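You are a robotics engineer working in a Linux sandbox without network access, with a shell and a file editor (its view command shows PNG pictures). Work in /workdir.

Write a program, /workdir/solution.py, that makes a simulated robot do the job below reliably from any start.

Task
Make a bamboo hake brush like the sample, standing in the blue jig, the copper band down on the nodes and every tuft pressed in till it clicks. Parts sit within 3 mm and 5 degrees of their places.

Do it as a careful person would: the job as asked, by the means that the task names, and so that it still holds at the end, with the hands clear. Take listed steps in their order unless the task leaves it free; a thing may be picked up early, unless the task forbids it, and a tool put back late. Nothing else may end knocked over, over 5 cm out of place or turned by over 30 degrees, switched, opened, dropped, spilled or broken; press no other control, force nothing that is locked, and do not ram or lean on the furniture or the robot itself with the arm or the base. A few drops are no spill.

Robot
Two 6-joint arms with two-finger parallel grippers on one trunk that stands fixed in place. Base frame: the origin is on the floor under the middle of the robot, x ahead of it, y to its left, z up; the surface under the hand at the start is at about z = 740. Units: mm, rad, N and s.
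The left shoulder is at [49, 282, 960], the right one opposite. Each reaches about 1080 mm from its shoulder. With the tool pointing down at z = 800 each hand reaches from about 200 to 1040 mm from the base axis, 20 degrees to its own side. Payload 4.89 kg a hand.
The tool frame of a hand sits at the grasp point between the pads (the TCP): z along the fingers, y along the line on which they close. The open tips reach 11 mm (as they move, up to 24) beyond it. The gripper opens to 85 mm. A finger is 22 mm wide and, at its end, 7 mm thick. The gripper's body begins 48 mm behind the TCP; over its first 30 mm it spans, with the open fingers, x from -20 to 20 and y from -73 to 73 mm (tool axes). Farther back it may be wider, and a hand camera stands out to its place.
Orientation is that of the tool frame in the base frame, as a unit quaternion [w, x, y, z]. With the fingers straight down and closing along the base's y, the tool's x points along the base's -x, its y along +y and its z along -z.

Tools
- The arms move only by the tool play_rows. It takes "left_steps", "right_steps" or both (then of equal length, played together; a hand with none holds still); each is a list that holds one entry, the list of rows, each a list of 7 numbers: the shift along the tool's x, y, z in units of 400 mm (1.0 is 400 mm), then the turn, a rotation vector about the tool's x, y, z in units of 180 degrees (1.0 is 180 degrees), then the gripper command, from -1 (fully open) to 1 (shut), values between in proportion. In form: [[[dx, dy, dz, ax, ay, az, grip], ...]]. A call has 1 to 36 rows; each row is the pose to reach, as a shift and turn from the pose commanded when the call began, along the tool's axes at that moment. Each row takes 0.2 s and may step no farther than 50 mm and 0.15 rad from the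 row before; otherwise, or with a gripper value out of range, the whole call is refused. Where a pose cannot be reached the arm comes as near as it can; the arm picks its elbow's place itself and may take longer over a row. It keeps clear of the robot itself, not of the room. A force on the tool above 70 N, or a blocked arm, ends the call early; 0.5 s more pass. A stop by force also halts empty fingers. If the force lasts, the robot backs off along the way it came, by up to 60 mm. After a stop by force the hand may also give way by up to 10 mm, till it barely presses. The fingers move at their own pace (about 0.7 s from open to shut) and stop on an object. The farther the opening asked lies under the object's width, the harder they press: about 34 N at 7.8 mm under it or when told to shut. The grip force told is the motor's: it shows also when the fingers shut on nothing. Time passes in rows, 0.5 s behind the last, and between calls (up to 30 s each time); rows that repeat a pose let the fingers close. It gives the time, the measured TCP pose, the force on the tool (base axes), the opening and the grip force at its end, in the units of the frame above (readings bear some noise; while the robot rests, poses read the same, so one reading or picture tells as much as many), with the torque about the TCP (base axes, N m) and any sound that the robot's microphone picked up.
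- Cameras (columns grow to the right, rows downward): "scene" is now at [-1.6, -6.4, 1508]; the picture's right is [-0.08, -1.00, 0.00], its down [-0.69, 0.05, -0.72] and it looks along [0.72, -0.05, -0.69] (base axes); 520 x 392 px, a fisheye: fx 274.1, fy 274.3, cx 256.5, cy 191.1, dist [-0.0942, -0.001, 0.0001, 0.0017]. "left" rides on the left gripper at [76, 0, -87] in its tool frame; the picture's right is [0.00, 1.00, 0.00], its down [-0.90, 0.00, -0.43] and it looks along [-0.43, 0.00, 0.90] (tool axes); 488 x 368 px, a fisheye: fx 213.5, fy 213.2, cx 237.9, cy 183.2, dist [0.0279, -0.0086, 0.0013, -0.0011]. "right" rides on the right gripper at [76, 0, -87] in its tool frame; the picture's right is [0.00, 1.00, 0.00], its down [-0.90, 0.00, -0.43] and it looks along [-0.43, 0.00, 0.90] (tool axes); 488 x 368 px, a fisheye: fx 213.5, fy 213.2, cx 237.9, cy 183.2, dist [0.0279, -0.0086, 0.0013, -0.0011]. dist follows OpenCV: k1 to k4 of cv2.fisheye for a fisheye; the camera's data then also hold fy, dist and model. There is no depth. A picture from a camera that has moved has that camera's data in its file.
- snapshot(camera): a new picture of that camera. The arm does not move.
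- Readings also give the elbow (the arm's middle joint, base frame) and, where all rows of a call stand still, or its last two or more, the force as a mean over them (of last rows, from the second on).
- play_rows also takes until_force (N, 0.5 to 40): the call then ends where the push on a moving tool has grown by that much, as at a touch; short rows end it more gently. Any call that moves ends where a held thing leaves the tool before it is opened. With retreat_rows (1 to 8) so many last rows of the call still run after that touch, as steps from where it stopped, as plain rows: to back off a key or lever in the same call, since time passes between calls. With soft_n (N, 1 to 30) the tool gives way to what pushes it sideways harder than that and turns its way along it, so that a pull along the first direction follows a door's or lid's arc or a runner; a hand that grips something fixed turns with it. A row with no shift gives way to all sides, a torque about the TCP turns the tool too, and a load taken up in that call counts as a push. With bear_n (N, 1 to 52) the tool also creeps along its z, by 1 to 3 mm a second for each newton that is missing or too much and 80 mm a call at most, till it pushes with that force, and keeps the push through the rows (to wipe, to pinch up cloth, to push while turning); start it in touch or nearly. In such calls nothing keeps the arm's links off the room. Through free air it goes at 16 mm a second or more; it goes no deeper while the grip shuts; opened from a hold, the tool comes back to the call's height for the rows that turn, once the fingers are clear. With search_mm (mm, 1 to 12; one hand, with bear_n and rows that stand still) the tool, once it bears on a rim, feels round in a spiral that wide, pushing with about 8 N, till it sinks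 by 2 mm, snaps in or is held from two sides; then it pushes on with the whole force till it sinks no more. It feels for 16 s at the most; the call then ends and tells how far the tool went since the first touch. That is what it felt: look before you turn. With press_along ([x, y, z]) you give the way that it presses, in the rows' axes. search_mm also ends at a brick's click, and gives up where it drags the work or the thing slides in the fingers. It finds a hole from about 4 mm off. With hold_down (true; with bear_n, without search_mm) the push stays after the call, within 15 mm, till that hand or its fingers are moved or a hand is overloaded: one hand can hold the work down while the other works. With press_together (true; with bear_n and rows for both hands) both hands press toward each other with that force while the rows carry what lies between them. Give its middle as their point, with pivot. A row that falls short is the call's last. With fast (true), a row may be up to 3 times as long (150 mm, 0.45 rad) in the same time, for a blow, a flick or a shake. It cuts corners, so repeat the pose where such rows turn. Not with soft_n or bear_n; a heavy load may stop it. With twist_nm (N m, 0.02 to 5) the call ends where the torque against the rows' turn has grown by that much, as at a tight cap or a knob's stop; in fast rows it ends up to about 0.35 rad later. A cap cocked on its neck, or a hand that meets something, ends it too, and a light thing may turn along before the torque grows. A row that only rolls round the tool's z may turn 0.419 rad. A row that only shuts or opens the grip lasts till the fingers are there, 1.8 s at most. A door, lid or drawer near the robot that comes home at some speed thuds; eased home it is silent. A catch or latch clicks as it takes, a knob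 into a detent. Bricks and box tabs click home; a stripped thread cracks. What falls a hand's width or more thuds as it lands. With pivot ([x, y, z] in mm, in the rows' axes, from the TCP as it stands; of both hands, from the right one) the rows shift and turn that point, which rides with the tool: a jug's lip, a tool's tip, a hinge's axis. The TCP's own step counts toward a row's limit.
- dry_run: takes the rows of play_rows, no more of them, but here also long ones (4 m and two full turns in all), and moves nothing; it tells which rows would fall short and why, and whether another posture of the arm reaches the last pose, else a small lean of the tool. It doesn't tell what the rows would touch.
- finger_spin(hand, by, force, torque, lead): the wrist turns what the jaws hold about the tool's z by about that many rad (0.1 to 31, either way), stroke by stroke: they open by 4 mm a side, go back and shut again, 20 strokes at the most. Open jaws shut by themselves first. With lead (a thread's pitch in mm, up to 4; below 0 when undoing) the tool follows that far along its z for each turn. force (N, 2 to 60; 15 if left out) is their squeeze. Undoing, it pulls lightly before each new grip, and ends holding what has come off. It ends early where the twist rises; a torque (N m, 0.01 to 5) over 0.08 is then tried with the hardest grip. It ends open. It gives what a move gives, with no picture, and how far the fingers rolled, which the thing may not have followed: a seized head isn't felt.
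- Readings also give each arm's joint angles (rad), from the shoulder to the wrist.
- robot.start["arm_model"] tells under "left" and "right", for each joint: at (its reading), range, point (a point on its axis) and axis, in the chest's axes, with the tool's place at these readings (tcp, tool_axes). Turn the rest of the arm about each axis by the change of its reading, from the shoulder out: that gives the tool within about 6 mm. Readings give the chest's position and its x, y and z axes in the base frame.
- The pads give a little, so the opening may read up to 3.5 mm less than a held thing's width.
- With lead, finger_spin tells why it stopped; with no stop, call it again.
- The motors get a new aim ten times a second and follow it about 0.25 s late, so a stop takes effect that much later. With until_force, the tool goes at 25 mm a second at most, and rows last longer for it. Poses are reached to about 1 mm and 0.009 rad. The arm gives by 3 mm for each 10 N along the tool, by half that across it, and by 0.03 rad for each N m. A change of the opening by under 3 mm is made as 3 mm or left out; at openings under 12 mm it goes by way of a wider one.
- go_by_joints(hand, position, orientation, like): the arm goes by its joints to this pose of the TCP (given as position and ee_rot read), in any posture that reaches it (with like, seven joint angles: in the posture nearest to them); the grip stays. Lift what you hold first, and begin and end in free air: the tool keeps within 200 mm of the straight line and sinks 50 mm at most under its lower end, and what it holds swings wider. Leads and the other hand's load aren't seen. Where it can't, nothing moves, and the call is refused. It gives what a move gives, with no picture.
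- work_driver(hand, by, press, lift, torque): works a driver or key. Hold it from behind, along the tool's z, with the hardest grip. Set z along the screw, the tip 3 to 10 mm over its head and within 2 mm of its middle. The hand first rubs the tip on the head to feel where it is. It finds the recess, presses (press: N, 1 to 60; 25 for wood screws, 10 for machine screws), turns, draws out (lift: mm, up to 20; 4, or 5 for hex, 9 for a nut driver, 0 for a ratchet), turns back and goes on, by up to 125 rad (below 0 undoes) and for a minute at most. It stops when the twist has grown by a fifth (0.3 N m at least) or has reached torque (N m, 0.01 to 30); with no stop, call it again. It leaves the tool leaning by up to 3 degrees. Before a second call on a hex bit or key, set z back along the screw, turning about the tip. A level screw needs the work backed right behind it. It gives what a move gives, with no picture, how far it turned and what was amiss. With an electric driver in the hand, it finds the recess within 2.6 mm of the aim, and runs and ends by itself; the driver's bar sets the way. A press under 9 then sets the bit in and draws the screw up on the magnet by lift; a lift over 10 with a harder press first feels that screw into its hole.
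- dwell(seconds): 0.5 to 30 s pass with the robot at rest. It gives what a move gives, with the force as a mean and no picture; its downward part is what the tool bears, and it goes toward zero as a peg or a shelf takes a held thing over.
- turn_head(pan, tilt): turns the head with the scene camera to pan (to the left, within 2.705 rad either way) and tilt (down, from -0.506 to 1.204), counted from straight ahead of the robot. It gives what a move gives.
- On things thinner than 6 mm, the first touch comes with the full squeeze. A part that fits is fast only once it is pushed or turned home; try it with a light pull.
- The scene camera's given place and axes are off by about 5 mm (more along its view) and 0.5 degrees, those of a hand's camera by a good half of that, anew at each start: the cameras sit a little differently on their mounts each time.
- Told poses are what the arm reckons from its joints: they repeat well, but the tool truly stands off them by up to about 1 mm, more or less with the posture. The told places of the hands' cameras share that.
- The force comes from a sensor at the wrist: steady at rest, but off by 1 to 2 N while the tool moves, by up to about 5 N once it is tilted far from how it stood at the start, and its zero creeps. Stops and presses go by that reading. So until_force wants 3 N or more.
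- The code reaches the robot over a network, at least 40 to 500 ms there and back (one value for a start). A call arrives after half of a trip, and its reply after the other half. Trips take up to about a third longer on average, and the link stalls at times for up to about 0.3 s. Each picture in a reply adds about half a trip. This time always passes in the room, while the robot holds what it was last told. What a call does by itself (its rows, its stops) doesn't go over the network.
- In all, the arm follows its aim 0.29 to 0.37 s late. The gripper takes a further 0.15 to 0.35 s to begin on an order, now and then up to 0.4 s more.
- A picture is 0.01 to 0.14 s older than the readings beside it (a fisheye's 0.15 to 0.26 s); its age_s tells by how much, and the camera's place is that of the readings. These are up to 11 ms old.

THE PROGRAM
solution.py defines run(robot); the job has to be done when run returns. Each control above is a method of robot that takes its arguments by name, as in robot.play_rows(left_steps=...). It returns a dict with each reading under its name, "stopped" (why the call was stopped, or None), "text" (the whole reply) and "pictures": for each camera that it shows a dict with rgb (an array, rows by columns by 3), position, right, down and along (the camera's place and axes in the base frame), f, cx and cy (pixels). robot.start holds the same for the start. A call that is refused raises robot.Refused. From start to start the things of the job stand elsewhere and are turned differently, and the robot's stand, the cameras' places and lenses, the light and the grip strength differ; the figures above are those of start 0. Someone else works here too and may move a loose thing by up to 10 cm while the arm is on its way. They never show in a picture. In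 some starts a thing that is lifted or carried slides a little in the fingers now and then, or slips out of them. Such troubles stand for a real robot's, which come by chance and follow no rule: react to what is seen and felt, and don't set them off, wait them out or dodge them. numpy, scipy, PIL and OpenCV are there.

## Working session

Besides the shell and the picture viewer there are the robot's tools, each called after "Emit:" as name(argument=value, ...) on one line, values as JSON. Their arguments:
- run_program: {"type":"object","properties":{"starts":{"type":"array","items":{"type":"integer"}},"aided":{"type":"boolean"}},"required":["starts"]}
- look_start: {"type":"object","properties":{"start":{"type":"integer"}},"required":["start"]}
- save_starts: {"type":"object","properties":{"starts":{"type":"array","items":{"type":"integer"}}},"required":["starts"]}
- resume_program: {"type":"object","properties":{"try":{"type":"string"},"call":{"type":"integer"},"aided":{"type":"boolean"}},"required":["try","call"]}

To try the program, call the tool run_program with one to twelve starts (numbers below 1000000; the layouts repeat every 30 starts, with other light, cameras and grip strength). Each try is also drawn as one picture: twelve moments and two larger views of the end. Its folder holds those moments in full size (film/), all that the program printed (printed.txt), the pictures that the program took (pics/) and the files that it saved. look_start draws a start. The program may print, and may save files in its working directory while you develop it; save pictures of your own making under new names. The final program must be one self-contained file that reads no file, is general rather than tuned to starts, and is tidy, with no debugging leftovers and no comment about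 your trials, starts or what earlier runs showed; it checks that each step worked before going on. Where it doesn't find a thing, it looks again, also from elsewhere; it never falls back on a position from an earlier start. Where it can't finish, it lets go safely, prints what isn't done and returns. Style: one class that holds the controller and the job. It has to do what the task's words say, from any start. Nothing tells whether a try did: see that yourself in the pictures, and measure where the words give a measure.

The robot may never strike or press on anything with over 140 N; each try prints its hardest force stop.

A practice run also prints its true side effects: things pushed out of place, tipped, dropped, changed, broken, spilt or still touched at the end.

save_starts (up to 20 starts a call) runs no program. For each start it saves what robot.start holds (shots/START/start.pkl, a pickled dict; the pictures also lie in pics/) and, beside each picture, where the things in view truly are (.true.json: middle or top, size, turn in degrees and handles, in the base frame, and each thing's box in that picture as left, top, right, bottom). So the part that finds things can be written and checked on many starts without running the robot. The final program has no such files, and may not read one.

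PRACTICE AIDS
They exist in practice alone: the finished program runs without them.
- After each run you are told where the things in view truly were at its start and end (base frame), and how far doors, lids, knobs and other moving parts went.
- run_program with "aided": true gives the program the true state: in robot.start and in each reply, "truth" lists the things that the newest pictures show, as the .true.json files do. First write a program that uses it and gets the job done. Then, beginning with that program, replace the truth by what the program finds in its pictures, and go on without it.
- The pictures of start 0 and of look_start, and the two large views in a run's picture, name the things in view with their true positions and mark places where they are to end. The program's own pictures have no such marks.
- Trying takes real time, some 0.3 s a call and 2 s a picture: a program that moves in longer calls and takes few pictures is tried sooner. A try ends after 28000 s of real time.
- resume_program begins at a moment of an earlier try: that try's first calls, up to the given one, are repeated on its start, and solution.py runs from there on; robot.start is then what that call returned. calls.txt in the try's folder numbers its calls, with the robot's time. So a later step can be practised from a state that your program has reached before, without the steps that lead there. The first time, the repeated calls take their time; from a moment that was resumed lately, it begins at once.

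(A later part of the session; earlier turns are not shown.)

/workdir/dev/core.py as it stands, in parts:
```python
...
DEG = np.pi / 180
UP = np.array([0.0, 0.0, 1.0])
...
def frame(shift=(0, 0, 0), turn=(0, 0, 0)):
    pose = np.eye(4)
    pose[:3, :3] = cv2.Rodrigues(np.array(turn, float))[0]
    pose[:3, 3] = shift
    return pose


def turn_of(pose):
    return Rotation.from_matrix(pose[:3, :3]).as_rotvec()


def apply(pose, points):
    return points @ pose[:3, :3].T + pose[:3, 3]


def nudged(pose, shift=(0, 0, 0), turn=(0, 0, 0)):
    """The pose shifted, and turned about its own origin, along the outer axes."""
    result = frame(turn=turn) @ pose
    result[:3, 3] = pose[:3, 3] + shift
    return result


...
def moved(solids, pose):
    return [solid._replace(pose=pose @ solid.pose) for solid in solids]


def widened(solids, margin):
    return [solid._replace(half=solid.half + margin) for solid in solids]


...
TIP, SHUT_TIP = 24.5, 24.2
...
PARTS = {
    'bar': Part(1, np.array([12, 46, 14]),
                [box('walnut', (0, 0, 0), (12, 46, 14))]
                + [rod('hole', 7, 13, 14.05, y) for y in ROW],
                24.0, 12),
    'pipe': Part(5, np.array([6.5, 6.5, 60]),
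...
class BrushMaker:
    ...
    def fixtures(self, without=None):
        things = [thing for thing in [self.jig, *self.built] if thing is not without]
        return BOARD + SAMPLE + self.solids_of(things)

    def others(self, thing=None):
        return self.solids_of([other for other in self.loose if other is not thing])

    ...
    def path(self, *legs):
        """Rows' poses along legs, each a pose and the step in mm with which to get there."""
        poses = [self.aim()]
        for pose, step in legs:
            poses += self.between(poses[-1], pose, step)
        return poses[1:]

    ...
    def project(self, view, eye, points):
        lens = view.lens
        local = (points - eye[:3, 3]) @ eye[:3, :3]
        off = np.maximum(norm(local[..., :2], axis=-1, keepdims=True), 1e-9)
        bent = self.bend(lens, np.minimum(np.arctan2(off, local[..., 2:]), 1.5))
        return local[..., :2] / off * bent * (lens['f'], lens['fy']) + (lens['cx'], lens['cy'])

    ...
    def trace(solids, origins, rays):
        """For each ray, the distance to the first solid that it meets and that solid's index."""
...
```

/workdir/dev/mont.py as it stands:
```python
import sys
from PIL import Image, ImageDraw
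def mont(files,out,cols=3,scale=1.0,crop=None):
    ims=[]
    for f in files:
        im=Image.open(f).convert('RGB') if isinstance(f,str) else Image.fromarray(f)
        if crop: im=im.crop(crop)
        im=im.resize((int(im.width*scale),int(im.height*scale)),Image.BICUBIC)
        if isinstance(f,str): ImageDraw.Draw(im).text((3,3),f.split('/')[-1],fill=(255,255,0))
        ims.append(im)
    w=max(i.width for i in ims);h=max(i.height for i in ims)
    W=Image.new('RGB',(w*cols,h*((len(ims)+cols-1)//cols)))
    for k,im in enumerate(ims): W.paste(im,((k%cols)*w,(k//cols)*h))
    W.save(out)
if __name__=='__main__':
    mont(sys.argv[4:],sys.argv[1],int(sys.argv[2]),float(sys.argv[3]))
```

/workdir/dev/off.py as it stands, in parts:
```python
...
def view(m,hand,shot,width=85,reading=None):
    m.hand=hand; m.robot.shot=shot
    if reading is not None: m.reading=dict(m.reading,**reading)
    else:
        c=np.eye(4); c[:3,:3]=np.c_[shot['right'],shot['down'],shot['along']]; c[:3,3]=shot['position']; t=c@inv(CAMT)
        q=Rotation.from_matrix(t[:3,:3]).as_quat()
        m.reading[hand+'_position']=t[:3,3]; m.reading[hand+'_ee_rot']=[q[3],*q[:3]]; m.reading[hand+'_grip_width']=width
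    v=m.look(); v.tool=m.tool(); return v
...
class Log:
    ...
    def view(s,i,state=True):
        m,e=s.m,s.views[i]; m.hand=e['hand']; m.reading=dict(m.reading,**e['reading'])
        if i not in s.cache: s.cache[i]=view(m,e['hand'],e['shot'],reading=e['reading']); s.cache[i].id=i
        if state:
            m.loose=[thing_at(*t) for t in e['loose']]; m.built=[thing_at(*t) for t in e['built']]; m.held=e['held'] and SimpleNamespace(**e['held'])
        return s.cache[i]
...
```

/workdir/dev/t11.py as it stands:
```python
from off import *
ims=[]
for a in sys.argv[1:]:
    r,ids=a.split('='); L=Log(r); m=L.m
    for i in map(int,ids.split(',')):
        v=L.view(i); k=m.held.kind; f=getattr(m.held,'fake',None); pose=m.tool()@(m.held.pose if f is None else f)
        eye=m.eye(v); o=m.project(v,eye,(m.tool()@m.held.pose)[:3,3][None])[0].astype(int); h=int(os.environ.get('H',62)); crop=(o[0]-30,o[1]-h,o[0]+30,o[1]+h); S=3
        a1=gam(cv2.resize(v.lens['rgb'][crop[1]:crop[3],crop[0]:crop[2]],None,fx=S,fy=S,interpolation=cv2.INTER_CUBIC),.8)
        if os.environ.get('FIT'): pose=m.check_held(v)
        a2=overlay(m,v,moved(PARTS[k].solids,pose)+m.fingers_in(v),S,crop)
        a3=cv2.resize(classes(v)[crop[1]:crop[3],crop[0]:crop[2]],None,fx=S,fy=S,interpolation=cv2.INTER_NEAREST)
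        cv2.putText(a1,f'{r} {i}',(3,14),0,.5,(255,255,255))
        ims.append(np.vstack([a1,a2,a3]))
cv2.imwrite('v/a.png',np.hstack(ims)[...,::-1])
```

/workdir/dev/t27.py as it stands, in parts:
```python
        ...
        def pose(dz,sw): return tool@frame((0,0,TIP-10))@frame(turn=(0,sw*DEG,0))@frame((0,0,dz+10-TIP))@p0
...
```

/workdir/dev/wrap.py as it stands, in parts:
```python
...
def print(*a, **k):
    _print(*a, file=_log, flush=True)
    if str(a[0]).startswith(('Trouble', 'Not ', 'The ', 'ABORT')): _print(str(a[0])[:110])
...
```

```bash
cd /workdir; sed -n '/161.5 #74/,/300\./p' runs/018_start5/log.txt | cut -c1-200 | head -120
```

```text
 161.5 #74   measure [25] moved [-0.28 -0.63  0.  ] [-40.28 243.37  64.  ] z[0. 0. 1.] y90.0  | est-true [ 0.2 -0.5  0. ] yaw -90.0 tilt 0
 163.0 #76   measure [25, 26] moved [0.1  0.27 0.  ] [-40.18 243.64  64.  ] z[0. 0. 1.] y90.0  | est-true [ 0.3 -0.2  0. ] yaw -90.0 tilt 0
 167.7 #78   picked True w 12.8 40.7  | est-true [-0.3 -0.4  0. ] yaw -90.0 tilt 0
 167.7 #78   test drop pipe row 11 of 13 [ -0.  14. 129.]
 172.0 #81     !!SLID pipe [-30.54   0.23  45.62] tilt 0 w 0.0 32.3 
Trouble: the part slipped out of the fingers.
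 181.3 #85 stock True views [27, 28] cpu 0.3
         tuft [ -40.  -292.    31.5] z[0. 0. 1.] y90.0  | est-true [0.1 0.1 0.5] yaw -90.0 tilt 0
         pipe [-40. 292.  64.] z[0. 0. 1.] y90.0  | est-true [0.5 0.1 0. ] yaw -90.0 tilt 0
         pipe [-40. 340.  64.] z[0. 0. 1.] y90.0  | est-true [0.6 0.1 0. ] yaw -90.0 tilt 0
         tuft [-98.4  -73.18  24.5 ] z[0. 0. 1.] y90.0  | est-true [-0.2  0.   0.5] yaw 154.0 tilt 0
         tuft [ -72.51 -327.79   24.5 ] z[0. 0. 1.] y90.0  | est-true [-0.5  0.4  0.5] yaw -62.0 tilt 0
         tuft [ -52.51 -439.16   24.5 ] z[0. 0. 1.] y90.0  | est-true [ 0.4 -0.   0.5] yaw 35.0 tilt 0
         tuft [ -43.97 -378.4    24.5 ] z[0. 0. 1.] y90.0  | est-true [0.  0.7 0.5] yaw -94.0 tilt 0
         band [ 131.95 -166.22    7.5 ] z[0. 0. 1.] y119.4  | est-true [ 1.1 -0.2  0.5] yaw -61.0 tilt 0
         pipe [-9.21 80.12 29.53] z[ 0.12 -0.91  0.39] y97.2  | est-true [-0.8  4.2 -3.5] yaw -118.0 tilt 62
 181.3 #85 CHOOSE pipe [-40. 292.  64.] z[0. 0. 1.] y90.0 left head -90 pitch -0 open 28.8 final cpu 0.1
 188.0 #87   measure [29] moved [-0.15 -0.35  0.  ] [-40.15 291.65  64.  ] z[0. 0. 1.] y90.0  | est-true [ 0.4 -0.2  0. ] yaw -90.0 tilt 0
 189.8 #89   measure [29, 30] moved [-0.06 -0.03  0.  ] [-40.2  291.61  64.  ] z[0. 0. 1.] y90.0  | est-true [ 0.3 -0.2  0. ] yaw -90.0 tilt 0
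 194.4 #91   picked True w 12.8 41.1  | est-true [-0.  -0.3  0.1] yaw -90.0 tilt 0
 198.0 #93   held 31 SLID shift [11.01 -0.05  6.57] turn [-0. 16. -0.] w 12.8  | est-true [-0.  10.3 -6.1] yaw -90.0 tilt 0
 198.0 #94     !!SLID pipe [-1.45  0.03 -1.59] tilt 18 w 12.8 40.9 
 201.2 #95     !!SLID pipe [ -4.18   0.4  -17.65] tilt 19 w 12.4 40.9 
Trouble: the left arm met something.
 206.6 #98   held 32 SLID shift [-14.6   -0.07  -3.69] turn [  0. -16.  -0.] w 12.4  | est-true [ -0.5  -4.5 -21. ] yaw -106.0 tilt 35
 206.6 #99     !!SLID pipe [51.87  1.63 95.65] tilt 89 w 0.0 33.4 
Trouble: the part slipped out of the fingers.
 216.4 #103 stock True views [33, 34] cpu 0.4
         tuft [ -40.  -292.    31.5] z[0. 0. 1.] y90.0  | est-true [0.1 0.1 0.5] yaw -90.0 tilt 0
         pipe [-40. 340.  64.] z[0. 0. 1.] y90.0  | est-true [0.6 0.1 0. ] yaw -90.0 tilt 0
         tuft [-98.4  -73.18  24.5 ] z[0. 0. 1.] y90.0  | est-true [-0.2  0.   0.5] yaw 154.0 tilt 0
         tuft [ -72.51 -327.79   24.5 ] z[0. 0. 1.] y90.0  | est-true [-0.5  0.4  0.5] yaw -62.0 tilt 0
         tuft [ -52.51 -439.16   24.5 ] z[0. 0. 1.] y90.0  | est-true [ 0.4 -0.   0.5] yaw 35.0 tilt 0
         tuft [ -43.97 -378.4    24.5 ] z[0. 0. 1.] y90.0  | est-true [0.  0.7 0.5] yaw -94.0 tilt 0
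         band [ 131.27 -166.03    7.5 ] z[0. 0. 1.] y118.7  | est-true [ 0.4 -0.   0.5] yaw -61.0 tilt 0
         pipe [-7.91 85.85 28.23] z[ 0.13 -0.92  0.38] y98.1  | est-true [-0.5  3.  -2.8] yaw -120.0 tilt 65
         pipe [ 81.86 120.31   6.5 ] z[-0.02 -1.    0.  ] y89.0  | est-true [ 0.3  0.4 -1.5] yaw -177.0 tilt 89
 216.4 #103 CHOOSE pipe [-40. 340.  64.] z[0. 0. 1.] y90.0 left head -90 pitch -0 open 28.8 final cpu 0.2
 223.2 #105   measure [35] moved [-0.09  0.01  0.  ] [-40.09 340.01  64.  ] z[0. 0. 1.] y90.0  | est-true [0.5 0.1 0. ] yaw -90.0 tilt 0
 224.8 #107   measure [35, 36] moved [ 0.03 -0.01  0.  ] [-40.06 340.    64.  ] z[0. 0. 1.] y90.0  | est-true [0.5 0.1 0. ] yaw -90.0 tilt 0
 229.5 #109   picked True w 12.8 40.6  | est-true [-0.2  0.2  0. ] yaw -90.0 tilt 0
 233.4 #111   held 37 SLID shift [11.03 -0.11  6.37] turn [-0. 16. -0.] w 12.8  | est-true [-0.2 10.9 -6. ] yaw -90.0 tilt 0
 233.4 #112     !!SLID pipe [-1.29 -0.2  -2.18] tilt 18 w 12.8 40.7 
 236.6 #113     !!SLID pipe [ -5.86   0.14 -15.53] tilt 21 w 12.4 41.5 
Trouble: the left arm met something.
 241.8 #116   held 38 SLID shift [-14.06  -0.01  -1.58] turn [ -0. -16.   0.] w 12.4  | est-true [ -0.4  -3.2 -22.7] yaw -109.0 tilt 37
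 244.2 #118   held 39 SLID shift [-12.25   0.01  -6.51] turn [  0. -16.  -0.] w 12.4  | est-true [ -0.5  -8.1 -16. ] yaw -107.0 tilt 21
 246.5 #120   held 40 SLID shift [-2.63 -0.08 -1.14] turn [ 0. -4.  0.] w 12.4  | est-true [  0.   -6.6 -18.1] yaw -106.0 tilt 5
 253.1 #121     touch 3 True tool [-79.75  73.22  97.2 ] F [ 0.1 -0.8  1.5]  | est-true [ -0.8  -6.3 -17.4] yaw -106.0 tilt 5
 255.8 #123   let go [-80.14  70.51  42.6 ] z[0.   0.07 1.  ] y90.3  | est-true [-72.8 -20.3  13.6] yaw -122.0 tilt 67 real 378
 255.8 #123 CHOOSE pipe [-80.14  70.51  60.  ] z[-0.  0.  1.] y90.0 left head -90 pitch -0 open 28.8 final cpu 0.2
 259.1 #125   measure [41] moved [  1.29  68.8  -53.5 ] [-78.86 139.31   6.5 ] z[-0.  1. -0.] y90.2  | est-true [ 2.5 -0.5 -1.5] yaw -178.0 tilt 89
 259.1 #125   picked False w 45.2 0.0 
 259.1 #125 CHOOSE pipe [-7.91 85.85 28.23] z[ 0.13 -0.92  0.38] y98.1 left head -82 pitch 8 open 29.0 to [ 20. 140.  60.] z[ 0. -0.  1.] y90.0 head -90 pitch -60 cpu 0.2
 261.4 #127   measure [42] moved [ 1.53  4.71 -1.18] [-6.39 90.56 27.05] z[ 0.12 -0.93  0.36] y97.4  | est-true [ 1.  -0.3 -1.9] yaw -122.0 tilt 67
 261.4 #127   picked False w 45.2 0.1 
 261.4 #127 CHOOSE pipe [-6.39 90.56 27.05] z[ 0.12 -0.93  0.36] y97.4 left head -83 pitch 9 open 29.0 to [ 20. 140.  60.] z[ 0. -0.  1.] y90.0 head -90 pitch -60 cpu 0.2
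 263.3 #129   measure [43] moved [-0.22 -0.74  0.  ] [-6.6  89.82 27.05] z[ 0.12 -0.93  0.36] y97.5  | est-true [ 0.8 -1.1 -1.9] yaw -122.0 tilt 67
 267.1 #131   measure [43, 44] moved [ 0.   -0.04 -0.  ] [-6.6  89.78 27.05] z[ 0.12 -0.93  0.36] y97.7  | est-true [ 0.8 -1.1 -1.9] yaw -122.0 tilt 67
 272.0 #133   picked True w 12.4 40.7  | est-true [-0.2 -2.  -2. ] yaw -117.0 tilt 66
 276.4 #135   held 45  shift [-0.06  0.1  -0.02] turn [-0.   -0.02  0.  ] w 12.4  | est-true [ 0.5 -3.   0.4] yaw -105.0 tilt 3
 279.9 #136     touch 3 True tool [ 19.97 161.31  65.3 ] F [-2.2 -0.7 -2.2]  | est-true [ 0.5 -3.   0.9] yaw -105.0 tilt 3
 282.4 #138   let go [ 20.05 139.94  60.88] z[0.01 0.   1.  ] y90.0  | est-true [0.5 1.  0.9] yaw -105.0 tilt 1 real 411
 282.4 #138 CHOOSE pipe [ 20.05 139.94  60.  ] z[ 0. -0.  1.] y90.0 left head -90 pitch -0 open 28.8 final cpu 0.2
 287.4 #140   measure [46] moved [ 0.13  0.27 -0.  ] [ 20.18 140.2   60.  ] z[ 0. -0.  1.] y90.0  | est-true [0.6 0.3 0. ] yaw -105.0 tilt 0
 289.2 #142   measure [46, 47] moved [-0.08 -0.2   0.  ] [ 20.1 140.   60. ] z[ 0. -0.  1.] y90.0  | est-true [0.5 0.1 0. ] yaw -105.0 tilt 0
 293.7 #144   picked True w 12.4 40.9  | est-true [0.5 0.  0.1] yaw -105.0 tilt 0
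 296.4 #146   held 48  shift [-0.01 -0.04 -0.01] turn [ 0. -0.  0.] w 12.4  | est-true [0.6 0.6 0.1] yaw -105.0 tilt 0
 296.4 #146   remeasure 48 bar share 0.74 top [-0.16  0.   42.  ] moved [-0.11 -0.1   0.  ]  | est-true [0.1 0.1 0. ] yaw -90.0 tilt 0
 301.7 #147     touch 4 True tool [-0.54  0.31  0.11] F [ 0.6 -0.1  1.2]  | est-true [-0.2  0.4  0.1] yaw -105.0 tilt 0
 304.2 #149   let go [-0.54  0.32 78.11] z[-0.  0.  1.] y90.0  | est-true [-0.2  0.4  0.1] yaw -105.0 tilt 0 real 443
 304.2 #149 CHOOSE pipe [ 81.86 120.31   6.5 ] z[-0.02 -1.    0.  ] y89.0 left head -91 pitch 30 open 29.0 to [120. 105.  60.] z[ 0. -0.  1.] y90.0 head -90 pitch -60 cpu 0.1
 307.8 #151   measure [49] moved [0.69 0.51 0.  ] [ 82.55 120.82   6.5 ] z[ 0.01  1.   -0.  ] y89.3  | est-true [ 0.9  0.9 -1.5] yaw -177.0 tilt 89
 307.8 #151   picked False w 45.5 0.0 
 307.8 #151 CHOOSE pipe [ 82.55 120.82   6.5 ] z[ 0.01  1.   -0.  ] y89.3 left head -91 pitch -45 open 29.0 to [120. 105.  60.] z[-0.  0.  1.] y-90.0 head -90 pitch 45 cpu 0.1
 309.7 #153   measure [50] moved [-0.78  0.24  0.  ] [ 81.77 121.05   6.5 ] z[ 0.03  1.   -0.  ] y88.5  | est-true [ 0.2  1.1 -1.5] yaw -177.0 tilt 89
 314.2 #155   measure [50, 51] moved [0.17 1.49 0.  ] [ 81.94 122.55   6.5 ] z[ 0.02  1.   -0.  ] y89.0  | est-true [ 0.3  2.6 -1.5] yaw -177.0 tilt 89
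 319.0 #157   picked True w 12.8 40.6  | est-true [ 0.2  0.7 -0.7] yaw 176.0 tilt 91
 324.3 #159   held 52  shift [0.01 0.02 0.01] turn [ 0.   -0.01  0.  ] w 12.8  | est-true [-0.4  0.3  0.8] yaw -108.0 tilt 2
 327.5 #160     touch 3 True tool [120.04  84.49  71.3 ] F [ 0.1 -1.9  1.8]  | est-true [0.4 0.8 1.1] yaw -108.0 tilt 2
 330.0 #162   let go [119.99 104.77  61.12] z[0. 0. 1.] y-89.9  | est-true [0.4 1.8 1.1] yaw -108.0 tilt 1 real 483
 330.0 #162 CHOOSE pipe [119.99 104.77  60.  ] z[-0.  0.  1.] y-90.0 left head -90 pitch -0 open 28.8 final cpu 0.1
 334.2 #164   measure [53] moved [ 0.4  -2.57  0.  ] [120.39 102.2   60.  ] z[-0.  0.  1.] y-90.0  | est-true [0.8 0.2 0. ] yaw -108.0 tilt 0
 335.8 #166   measure [53, 54] moved [-0.4 -0.2  0. ] [119.99 102.    60.  ] z[-0.  0.  1.] y-90.0  | est-true [0.4 0.  0. ] yaw -108.0 tilt 0
 340.5 #168   picked True w 12.8 41.1  | est-true [ 0.1  0.1 -0. ] yaw -108.0 tilt 0
 343.4 #170   held 55  shift [-0.03 -0.06 -0.02] turn [-0. -0.  0.] w 12.8  | est-true [-0.4  0.6 -0.1] yaw -108.0 tilt 0
 343.4 #170   remeasure 55 bar share 0.67 top [-0.09 -0.43 42.  ] moved [ 0.07 -0.43  0.  ]  | est-true [ 0.2 -0.3  0. ] yaw -90.0 tilt 0
 348.6 #171     touch 4 True tool [ 0.2   0.16 -0.18] F [ 0.4 -0.5  1.4]  | est-true [-0.   0.4 -0.2] yaw -108.0 tilt 0
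 351.2 #173   let go [ 0.66 16.25 77.82] z[ 0. -0.  1.] y-90.0  | est-true [-0.   0.4 -0.2] yaw -108.0 tilt 0 real 514
 351.2 #173 CHOOSE pipe [-78.86 139.31   6.5 ] z[-0.  1. -0.] y90.2 left head -90 pitch -0 open 29.0 to [-100.   105.     6.5] z[-0.  1. -0.] y90.0 head -90 pitch -0 cpu 1.5
 356.4 #175   measure [56] moved [-1.07  0.81  0.  ] [-79.93 140.11   6.5 ] z[-0.  1. -0.] y90.1  | est-true [ 1.5  0.3 -1.5] yaw -178.0 tilt 89
 358.0 #177   measure [56, 57] moved [-0.02 -0.09  0.  ] [-79.95 140.02   6.5 ] z[ 0.  1. -0.] y89.9  | est-true [ 1.5  0.2 -1.5] yaw -178.0 tilt 89
 362.8 #179   picked True w 12.8 40.9  | est-true [ 0.5  0.2 -2.4] yaw -180.0 tilt 90
 365.1 #181   held 58  shift [ 0.    0.04 -0.  ] turn [-0.  0.  0.] w 12.8  | est-true [ 0.4  0.  -2.1] yaw -180.0 tilt 90
 368.9 #182     touch 3 True tool [-99.84  56.71  24.6 ] F [ 0.3 -0.3  1.3]  | est-true [-0.4  0.3 -2.7] yaw -180.0 tilt 90
 371.4 #184   let go [-99.73 105.09   5.31] z[0. 1. 0.] y-71.6  | est-true [-0.4  0.3 -1.7] yaw -179.0 tilt 89 real 542
 371.4 #184 CHOOSE pipe [-99.73 105.09   6.5 ] z[-0.  1. -0.] y90.0 left head -90 pitch -30 open 29.0 to [-100.  140.   60.] z[-0.  0.  1.] y-90.0 head -90 pitch 60 cpu 0.1
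 374.2 #186   measure [59] moved [1.44 0.16 0.  ] [-98.29 105.25   6.5 ] z[ 0.  1. -0.] y89.9  | est-true [ 1.1  0.4 -0.5] yaw -179.0 tilt 89
 378.3 #188   measure [59, 60] moved [-0.49 -2.22  0.  ] [-98.78 103.03   6.5 ] z[ 0.  1. -0.] y89.9  | est-true [ 0.6 -1.8 -0.5] yaw -179.0 tilt 89
 382.9 #190   picked True w 12.4 41.1  | est-true [ 0.2 -1.8 -0.4] yaw -179.0 tilt 89
 387.6 #192   held 61  shift [0.02 0.18 0.  ] turn [ 0.   -0.01 -0.  ] w 12.4  | est-true [ 0.4  0.4 -1.1] yaw -135.0 tilt 1
 391.2 #193     touch 3 True tool [-99.19 118.01  51.  ] F [ 0.1 -2.1  2.1]  | est-true [ 0.5  1.1 -1.4] yaw -135.0 tilt 1
 393.9 #195   let go [-98.95 139.91  58.57] z[-0. -0.  1.] y-90.2  | est-true [ 0.5 -0.9 -1.4] yaw -135.0 tilt 0 real 567
 393.9 #195 CHOOSE pipe [-98.95 139.91  60.  ] z[-0.  0.  1.] y-90.0 left head -90 pitch -0 open 28.8 final cpu 0.1
 398.7 #197   measure [62] moved [-0.46  0.53  0.  ] [-99.42 140.44  60.  ] z[-0.  0.  1.] y-90.0  | est-true [-0.  -0.4  0. ] yaw -135.0 tilt 0
 400.4 #199   measure [62, 63] moved [-0.02 -0.06  0.  ] [-99.44 140.38  60.  ] z[-0.  0.  1.] y-90.0  | est-true [-0.  -0.4  0. ] yaw -135.0 tilt 0
 405.5 #201   picked True w 12.4 41.0  | est-true [-0.4  0.6  0. ] yaw -135.0 tilt 0
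 408.4 #203   held 64  shift [-0.04 -0.07 -0.06] turn [-0.    0.03 -0.  ] w 12.4  | est-true [ 0.4  0.2 -0.3] yaw -135.0 tilt 0
 408.4 #203   remeasure 64 bar share 0.46 top [-0.27 -0.39 42.  ] moved [-0.18  0.03  0.  ]  | est-true [ 0.  -0.3  0. ] yaw -90.0 tilt 0
 413.6 #204     touch 4 True tool [-0.26  0.05  0.26] F [ 0.3 -0.1  1.6]  | est-true [ 0.2 -0.1  0.3] yaw -135.0 tilt 0
 416.1 #206   let go [-0.14 32.82 78.26] z[ 0. -0.  1.] y-90.1  | est-true [ 0.2 -0.1  0.3] yaw -135.0 tilt 0 real 594
 419.0 #208   remeasure 65 pipe share 0.75 top [ -0.06 -33.51 138.  ] moved [ 0.23 -1.27 -0.  ]  | est-true [0.1 0.2 0. ] yaw -75.0 tilt 0
 419.0 #208   remeasure 65 pipe share 0.82 top [  0.26 -16.56 138.  ] moved [-0.14  0.27 -0.  ]  | est-true [0.6 0.4 0. ] yaw -105.0 tilt 0
 419.0 #208   remeasure 65 pipe share 0.89 top [ -0.37   0.58 138.  ] moved [ 0.17  0.27 -0.  ]  | est-true [-0.2  0.6  0. ] yaw -105.0 tilt 0
 419.0 #208   remeasure 65 pipe share 0.86 top [  0.77  16.09 138.  ] moved [ 0.12 -0.16 -0.  ]  | est-true [0.  0.3 0. ] yaw -108.0 tilt 0
 419.0 #208   remeasure 65 pipe share 0.49 top [  0.3   33.31 138.  ] moved [ 0.44  0.49 -0.  ]  | est-true [0.4 0.2 0. ] yaw -135.0 tilt 0
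 419.0 #208 CHOOSE band [ 131.27 -166.03    7.5 ] z[0. 0. 1.] y118.7 right head -61 pitch -0 open 39.0 final cpu 0.0
 427.2 #211   measure [66] moved [ 0.11 -0.99  0.  ] [ 131.38 -167.02    7.5 ] z[0. 0. 1.] y119.0  | est-true [-0.3 -1.1  0.1] yaw -61.0 tilt 0
 429.9 #213   measure [66, 67] moved [-0.18  0.25  0.  ] [ 131.2  -166.77    7.5 ] z[0. 0. 1.] y119.1  | est-true [-0.4 -0.8  0.1] yaw -61.0 tilt 0
 434.1 #215   picked True w 22.9 40.1  | est-true [ 0.3 -0.5 -1. ] yaw -61.0 tilt 0
```

```bash
cd /workdir; export OMP_NUM_THREADS=1 OPENBLAS_NUM_THREADS=1; python3 dev/t11.py 18:5=31,37 18:9=43,53,58,61 18:15=23,51,62 17:14=36
```

```text
(no output)
```

View /workdir/v/a.png

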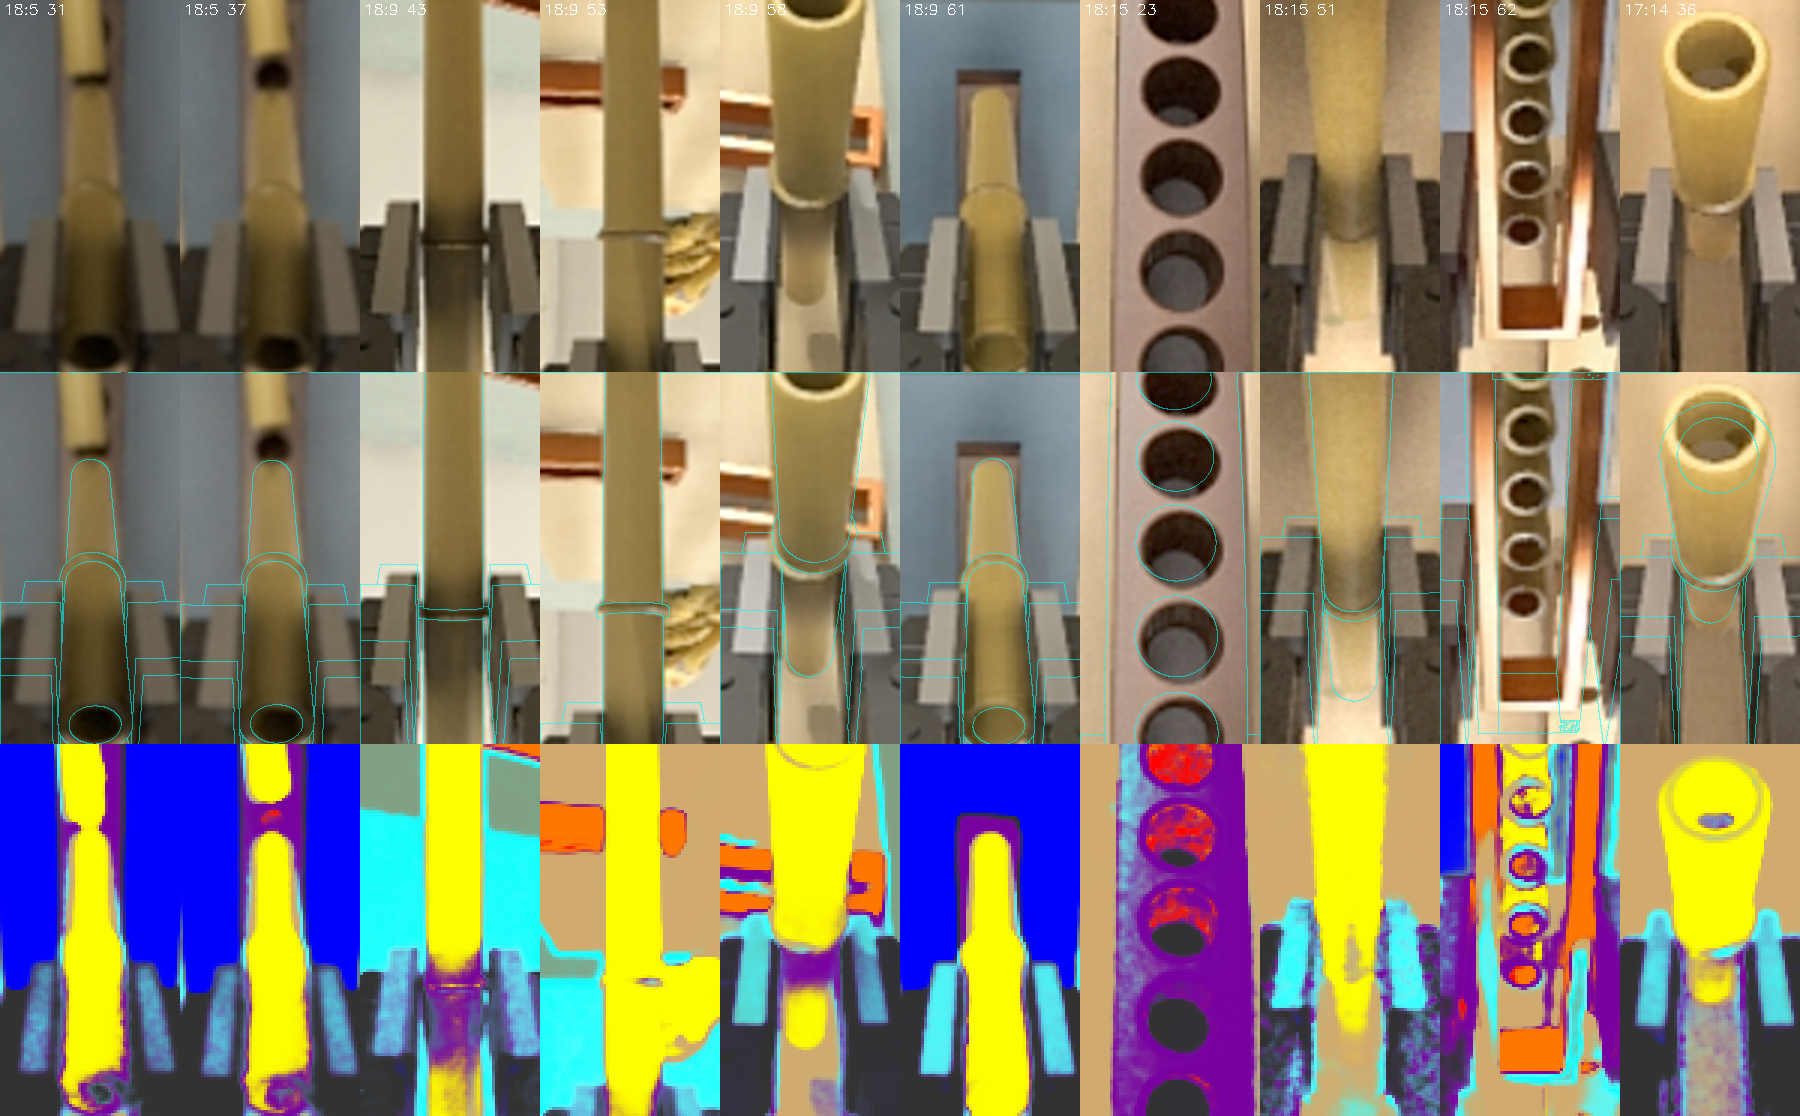

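```bash
cd /workdir; ls -la dev | head -80; grep -l "after_slide\|check_held" dev/*.py; ls runs | wc -l; ls runs/*/log.pkl | wc -l; grep -l "test slide" runs/*/log.txt; echo; grep -H "!!SLID" runs/01[3-8]*/log.txt | grep -v "touch\| w 0.0" | cut -c1-150
```

```text
total 632816
drwxr-xr-x  3 agent agent      4096 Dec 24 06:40 .
drwxr-xr-x 10 agent agent      4096 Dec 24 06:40 ..
-rw-r--r--  1 agent agent      3750 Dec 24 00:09 base.py
-rw-r--r--  1 agent agent      3268 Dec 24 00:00 cal1.py
-rw-r--r--  1 agent agent      1668 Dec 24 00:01 cam.py
-rw-r--r--  1 agent agent       901 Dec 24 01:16 chk.py
-rw-r--r--  1 agent agent      1464 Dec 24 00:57 col.py
-rw-r--r--  1 agent agent       638 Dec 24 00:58 col2.py
-rw-r--r--  1 agent agent   5050183 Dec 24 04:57 cols.pkl
-rw-r--r--  1 agent agent     74578 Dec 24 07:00 core.py
-rw-r--r--  1 agent agent      1279 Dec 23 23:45 e1.py
-rw-r--r--  1 agent agent      1110 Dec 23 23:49 e2.py
-rw-r--r--  1 agent agent      1833 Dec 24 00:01 e3.py
-rw-r--r--  1 agent agent      1876 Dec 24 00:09 e4.py
-rw-r--r--  1 agent agent       643 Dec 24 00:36 e5.py
-rw-r--r--  1 agent agent      3431 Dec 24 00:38 e6.py
-rw-r--r--  1 agent agent       477 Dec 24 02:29 ed.py
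-rw-r--r--  1 agent agent      1071 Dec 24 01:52 fitcol.py
-rw-r--r--  1 agent agent       802 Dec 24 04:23 fk.py
-rw-r--r--  1 agent agent       798 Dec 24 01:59 lay.py
-rw-r--r--  1 agent agent      2109 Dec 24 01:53 loose0.pkl
-rw-r--r--  1 agent agent       742 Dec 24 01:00 m1.py
-rw-r--r--  1 agent agent       292 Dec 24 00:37 m2.py
-rw-r--r--  1 agent agent       741 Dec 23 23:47 mont.py
-rw-r--r--  1 agent agent      4277 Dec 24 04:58 off.py
-rwxr-xr-x  1 agent agent       156 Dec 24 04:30 opt.sh
drwxr-xr-x  2 agent agent      4096 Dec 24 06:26 src_run17
-rw-r--r--  1 agent agent       313 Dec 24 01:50 t1.py
-rw-r--r--  1 agent agent       643 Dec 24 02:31 t10.py
-rw-r--r--  1 agent agent       924 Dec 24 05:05 t11.py
-rw-r--r--  1 agent agent       650 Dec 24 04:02 t12.py
-rw-r--r--  1 agent agent       825 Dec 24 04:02 t13.py
-rw-r--r--  1 agent agent       916 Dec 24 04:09 t14.py
-rw-r--r--  1 agent agent       610 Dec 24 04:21 t15.py
-rw-r--r--  1 agent agent       664 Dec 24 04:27 t16.py
-rw-r--r--  1 agent agent       658 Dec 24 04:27 t17.py
-rw-r--r--  1 agent agent       537 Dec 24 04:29 t18.py
-rw-r--r--  1 agent agent       719 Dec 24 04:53 t19.py
-rw-r--r--  1 agent agent       722 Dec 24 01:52 t2.py
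-rw-r--r--  1 agent agent      2466 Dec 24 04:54 t20.py
-rw-r--r--  1 agent agent      1586 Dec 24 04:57 t21.py
-rw-r--r--  1 agent agent       519 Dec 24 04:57 t22.py
-rw-r--r--  1 agent agent       720 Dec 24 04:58 t23.py
-rw-r--r--  1 agent agent       982 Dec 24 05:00 t24.py
-rw-r--r--  1 agent agent       904 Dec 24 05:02 t25.py
-rw-r--r--  1 agent agent       527 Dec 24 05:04 t26.py
-rw-r--r--  1 agent agent 301408744 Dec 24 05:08 t27.pkl
-rw-r--r--  1 agent agent      1699 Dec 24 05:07 t27.py
-rw-r--r--  1 agent agent      1124 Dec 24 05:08 t28.py
-rw-r--r--  1 agent agent       662 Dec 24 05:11 t29.py
-rw-r--r--  1 agent agent      2337 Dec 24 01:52 t3.py
-rw-r--r--  1 agent agent 341084832 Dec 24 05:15 t30.pkl
-rw-r--r--  1 agent agent      1673 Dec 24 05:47 t30.py
-rw-r--r--  1 agent agent       304 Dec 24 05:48 t31.py
-rw-r--r--  1 agent agent       524 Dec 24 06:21 t32.py
-rw-r--r--  1 agent agent       460 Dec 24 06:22 t33.py
-rw-r--r--  1 agent agent      1053 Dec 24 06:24 t34.py
-rw-r--r--  1 agent agent      1066 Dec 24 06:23 t35.py
-rw-r--r--  1 agent agent      1557 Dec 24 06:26 t36.py
-rw-r--r--  1 agent agent     42599 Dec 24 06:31 t37.pkl
-rw-r--r--  1 agent agent      1577 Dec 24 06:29 t37.py
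-rw-r--r--  1 agent agent      1357 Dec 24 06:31 t38.py
-rw-r--r--  1 agent agent       358 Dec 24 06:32 t39.py
-rw-r--r--  1 agent agent      1683 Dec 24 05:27 t4.py
-rw-r--r--  1 agent agent      1470 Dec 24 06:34 t40.py
-rw-r--r--  1 agent agent      1231 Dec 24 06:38 t41.py
-rw-r--r--  1 agent agent       389 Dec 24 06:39 t42.py
-rw-r--r--  1 agent agent       324 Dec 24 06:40 t43.py
-rw-r--r--  1 agent agent       769 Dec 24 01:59 t5.py
-rw-r--r--  1 agent agent       231 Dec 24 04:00 t6.py
-rw-r--r--  1 agent agent       430 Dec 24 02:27 t7.py
-rw-r--r--  1 agent agent     31571 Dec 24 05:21 t8.pkl
-rw-r--r--  1 agent agent      1737 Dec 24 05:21 t8.py
-rw-r--r--  1 agent agent      1167 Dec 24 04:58 t9.py
-rw-r--r--  1 agent agent      1148 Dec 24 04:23 w1.py
-rw-r--r--  1 agent agent      8131 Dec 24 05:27 wrap.py
dev/core.py
dev/t11.py
dev/t8.py
dev/wrap.py
67
64
runs/014_start17/log.txt
runs/014_start20/log.txt
runs/014_start21/log.txt
runs/014_start22/log.txt
runs/014_start23/log.txt
runs/014_start24/log.txt
runs/014_start25/log.txt
runs/014_start27/log.txt
runs/014_start28/log.txt
runs/014_start29/log.txt

runs/014_start17/log.txt: 299.8 #129     !!SLID band [-0.5  -2.31  0.55] tilt 9 w 22.9 40.1 
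runs/014_start22/log.txt: 354.1 #162     !!SLID tuft [-0.91 -0.65  1.19] tilt 3 w 14.4 35.4 
runs/014_start24/log.txt: 266.6 #138     !!SLID tuft [-0.4  -1.09  1.3 ] tilt 0 w 13.7 26.4 
runs/014_start25/log.txt: 581.7 #278     !!SLID tuft [-3.4   0.38  0.82] tilt 7 w 14.0 33.0 
runs/014_start25/log.txt: 716.6 #350     !!SLID tuft [ -6.41   0.07 -15.28] tilt 69 w 14.0 33.0 
runs/014_start29/log.txt: 412.5 #202     !!SLID tuft [ 0.58 -0.04  4.38] tilt 8 w 12.4 39.0 
runs/017_start17/log.txt: 603.1 #250     !!SLID band [1.36 0.52 0.9 ] tilt 0 w 23.1 40.1 
runs/017_start20/log.txt: 484.0 #204     !!SLID tuft [0.53 0.15 1.9 ] tilt 0 w 13.9 39.0 
runs/017_start5/log.txt:  93.7 #43     !!SLID bar [-0.35  0.7   3.11] tilt 1 w 23.9 40.5 
runs/017_start5/log.txt:  98.0 #45     !!SLID bar [ 0.38 -0.3   2.5 ] tilt 1 w 23.9 40.5 
runs/017_start6/log.txt: 147.9 #65     !!SLID bar [ 0.22 -0.1   3.7 ] tilt 0 w 24.0 34.1 
runs/017_start6/log.txt: 510.0 #242     !!SLID tuft [-1.36  0.03  1.8 ] tilt 0 w 14.0 33.8 
runs/018_start15/log.txt: 371.5 #167     !!SLID pipe [0.9  0.15 2.54] tilt 91 w 12.9 25.0 
runs/018_start15/log.txt: 449.6 #205     !!SLID band [-0.49 -0.41  5.6 ] tilt 1 w 22.8 25.6 
runs/018_start24/log.txt: 596.1 #287     !!SLID tuft [-2.04 -2.24 -0.39] tilt 33 w 14.4 27.1 
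runs/018_start24/log.txt: 602.8 #288     !!SLID tuft [-0.47  1.68 -0.22] tilt 2 w 14.4 26.9 
runs/018_start28/log.txt: 272.2 #127     !!SLID band [-4.9   0.96 11.18] tilt 14 w 22.8 42.1 
runs/018_start5/log.txt: 198.0 #94     !!SLID pipe [-1.45  0.03 -1.59] tilt 18 w 12.8 40.9 
runs/018_start5/log.txt: 201.2 #95     !!SLID pipe [ -4.18   0.4  -17.65] tilt 19 w 12.4 40.9 
runs/018_start5/log.txt: 233.4 #112     !!SLID pipe [-1.29 -0.2  -2.18] tilt 18 w 12.8 40.7 
runs/018_start5/log.txt: 236.6 #113     !!SLID pipe [ -5.86   0.14 -15.53] tilt 21 w 12.4 41.5 
runs/018_start9/log.txt: 475.6 #198     !!SLID pipe [ 2.16  0.84 -5.27] tilt 1 w 12.4 37.8 
runs/018_start9/log.txt: 531.8 #223     !!SLID band [ 0.99 -0.68  3.3 ] tilt 1 w 22.7 38.5 
```

```bash
cd /workdir; cat dev/t30.py; cat dev/t31.py; cat dev/t8.py; sed -n '/#120 /,/#135 /p' runs/018_start28/log.txt | cut -c1-200; df -h /workdir | tail -1
```

```text
from off import *
L=Log('16:139'); m=L.m
ev=[e for e in L.events if e[0]=='measure' and 20 in e[4]][0]
v=L.view(20); ims=[overlay(m,v,moved(PARTS['bar'].solids,ev[3]),3,(190,80,290,270))]
p0=L.views[21]['held']['pose']
print(p0)
for i in (21,22,23,24,28):
    v=L.view(i); tool=m.tool(); exp=tool@(p0 if i<28 else m.held.pose); eye=m.eye(v)
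    solids=PARTS['bar'].solids; pad=apply(tool,(TIP-10)*UP)
    near, far = m.project(v, eye, apply(tool, np.outer((-5, 115), UP)))
    rows = np.arange(0.15, 0.79, 0.5 / len(v.light)) * len(v.light)
    columns = near[0] + (rows - near[1]) * (far[0] - near[0]) / (far[1] - near[1])
    rays = m.rays(v, eye, np.column_stack([columns, rows]))
    al=lambda values:np.mean([map_coordinates(values, (rows, columns + shift), order=1) for shift in range(-2, 3)], 0)
    chance, light = al(v.chance['walnut']), al(v.light)
    signs={'walnut':2*chance-1,'hole':np.clip(2 * (np.average(light, weights=chance ** 4 + 1e-9) - light) - 0.5, -1, 1)}
    evidence = np.array([signs.get(s.face, 0 * rows) for s in solids] + [0 * rows])
    def slid(x,drop,swing): return frame(pad-drop*UP+x*tool[:3,0], swing*DEG*tool[:3,1])@frame(-pad)@exp
    def score(o):
        idx=m.trace(moved(solids,slid(*o)),eye[:3,3],rays)[1]; return evidence[idx,range(len(rows))].sum()/2
    R=sorted([(score(o),o) for o in product(range(-24,25,1),range(-6,20,2),range(-16,17,2))],reverse=True)
    print(i,[(round(a,1),o) for a,o in R[:6]],'zero',score((0,0,0)))
    ims.append(overlay(m,v,moved(solids,slid(*R[0][1])),3,(190,90,290,280)))
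    if i==21: ims.append(overlay(m,v,moved(solids,exp),3,(190,90,290,280)))
cv2.imwrite('v/a.png',np.hstack(ims)[...,::-1])
from off import *
L=Log('16:139'); m=L.m
for e in L.events:
    if e[0]=='measure' and e[1]=='bar':
        vs=[L.view(i) for i in e[4]]; th=min(m.loose,key=lambda t:distance(t.pose,e[2])); th.pose=e[2]; t=time.process_time(); m.measure(th,vs); print(e[4],desc(e[3]),'->',desc(th),time.process_time()-t)
from off import *
from multiprocessing import Pool
def one(d):
    run='%d:%s'%(int(d[5:8]),d.split('start')[1]); L=Log(run); m=L.m; last=None; out=[]
    for e in L.views:
        if e['by']!='hover': last=None; continue
        if last: continue
        last=1
        if (run=='14:25' and e['id']>60) or (run=='13:13' and e['id']>25) or e['held']['kind'] not in sys.argv[1]: continue
        v=L.view(e['id']); p0=m.held.pose.copy(); k=m.held.kind; f=getattr(m.held,'fake',None); slid=f is not None
        if run=='13:13' and e['id']==25: f=nudged(p0,(4.8,0,13.4),(0,7*DEG,0)); slid=True
        if f is None: f=p0
        if abs(m.tool()[2,0])>.1 and k=='tuft' and slid: continue
        m.held.slid=False; foot=lambda p:apply(p,-PARTS[k].half[2]*UP); t=time.process_time(); m.check_held(v); q=m.held.pose
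        out.append((run,e['id'],k,slid,(f-p0)[2,3],turn_of(f@inv(p0))[1]/DEG,foot(q)-foot(f),turn_of(q@inv(f))[1]/DEG,m.held.slid*1,time.process_time()-t))
    return out
if __name__=='__main__':
    R=sum(Pool(2).map(one,sorted(sum([glob.glob('runs/%03d_start*'%int(a)) for a in sys.argv[2:]],[]))),[]); pickle.dump(R,open('dev/t8.pkl','wb'))
    for k in PARTS:
      for slid in (False,True):
        r=[x for x in R if x[2]==k and x[3]==slid]
        if not r: continue
        E=np.array([[*x[6],x[7]] for x in r]); bad=[x for x in r if abs(x[6][0])>1.5 or abs(x[6][2])>2.5 or abs(x[7])>3]
        print(k,'slid' if slid else 'firm',len(r),'med',np.median(E,0),'mad',np.median(abs(E),0),'p90',np.percentile(abs(E),90,axis=0),'bad',len(bad),'cpu %.2f'%np.mean([x[9] for x in r]))
        for x in bad[:int(os.environ.get('N',0))]: print('    %s %d dz %.1f sw %.1f'%(x[0],x[1],x[4],x[5]),x[6],'%.1f'%x[7],np.round(x[8],2))
/dev/vda        252G  5.5G   76G   7% /
```

```bash
cd /workdir; export OMP_NUM_THREADS=1 OPENBLAS_NUM_THREADS=1; rm -f dev/t27.pkl dev/t30.pkl; cat > dev/t44.py <<'E'
# cache of line profiles for the slide test
from off import *
from multiprocessing import Pool
OPT=np.array(list(product(range(-5,24),np.arange(-16,16.1,1.0))))
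REAL={('13:13',25):((4.8,0,13.4),7),('17:5',16):((-.35,0,3.1),0),('17:6',22):((.2,0,3.7),0),('18:9',71):((1,0,3.3),0),('18:15',62):((-.5,0,5.6),0),('18:28',40):((-4.9,0,11.2),-12)}
def one(d):
    run='%d:%s'%(int(d[5:8]),d.split('start')[1])
    if not os.path.exists(d+'/log.pkl'): return []
    L=Log(run); m=L.m; last=None; out=[]
    for e in L.views:
        if e['by']!='hover': last=None; continue
        if last: continue
        last=1
        if (run=='14:25' and e['id']>60) or (run=='13:13' and e['id']>25) or (run=='16:139' and e['id']<28): continue
        if e['held'].get('slid'): continue
        v=L.view(e['id']); p0=m.held.pose.copy(); kind=m.held.kind; f=getattr(m.held,'fake',None); slid=f is not None
        if (run,e['id']) in REAL: s,a=REAL[run,e['id']]; f=nudged(p0,s,(0,a*DEG,0)); slid=True
        if f is None: f=p0
        tool,eye=m.tool(),m.eye(v); expected=tool@p0
        if abs(tool[2,0])>.1 and kind=='tuft' and slid: continue
        solids,pad=PARTS[kind].solids,apply(tool,(TIP-10)*UP)
        near,far=m.project(v,eye,apply(tool,np.outer((-5,115),UP)))
        rows=np.arange(0.15,0.79,0.5/len(v.light))*len(v.light)
        columns=near[0]+(rows-near[1])*(far[0]-near[0])/(far[1]-near[1])
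        rays=m.rays(v,eye,np.column_stack([columns,rows]))
        al=lambda values:np.mean([map_coordinates(values,(rows,columns+s),order=1) for s in range(-2,3)],0)
        S=lambda drop,swing:frame(pad-drop*UP,swing*DEG*tool[:3,1])@frame(-pad)@expected
        idx=np.int8([m.trace(moved(solids,S(*o)),eye[:3,3],rays)[1] for o in OPT])
        foot=-PARTS[kind].half[2]*UP
        err=np.array([apply(inv(tool)@S(*o),foot)-apply(f,foot) for o in OPT])
        ang=np.array([turn_of(inv(tool)@S(*o)@inv(f))[1]/DEG for o in OPT])
        scene=widened(m.fixtures()+m.others(),2); bi=m.trace(scene,eye[:3,3],rays)[1]
        out.append(dict(run=run,id=e['id'],kind=kind,slid=slid,dz=(f-p0)[2,3],sw=turn_of(f@inv(p0))[1]/DEG,idx=idx,err=np.float32(err),ang=np.float32(ang),down=tool[2,2]<-.9,
            chance={k:al(c) for k,c in v.chance.items()},light=al(v.light),rgb=np.stack([al(v.image[...,c]) for c in range(3)],-1),behind=np.array([s.face for s in scene]+[''])[bi]))
    return out
if __name__=='__main__':
    R=sum(Pool(2).map(one,sorted(sum([glob.glob('runs/%03d_start*'%int(a)) for a in sys.argv[1:]],[])),1),[]); pickle.dump(R,open('dev/t44.pkl','wb')); print(len(R))
E
time python3 dev/t44.py 13 14 15 16 17 18; ls -la dev/t44.pkl
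```

```text
658
-rw-r--r-- 1 agent agent 332683316 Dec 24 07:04 dev/t44.pkl
real	2m29.241s
user	3m58.125s
sys	0m4.432s
```

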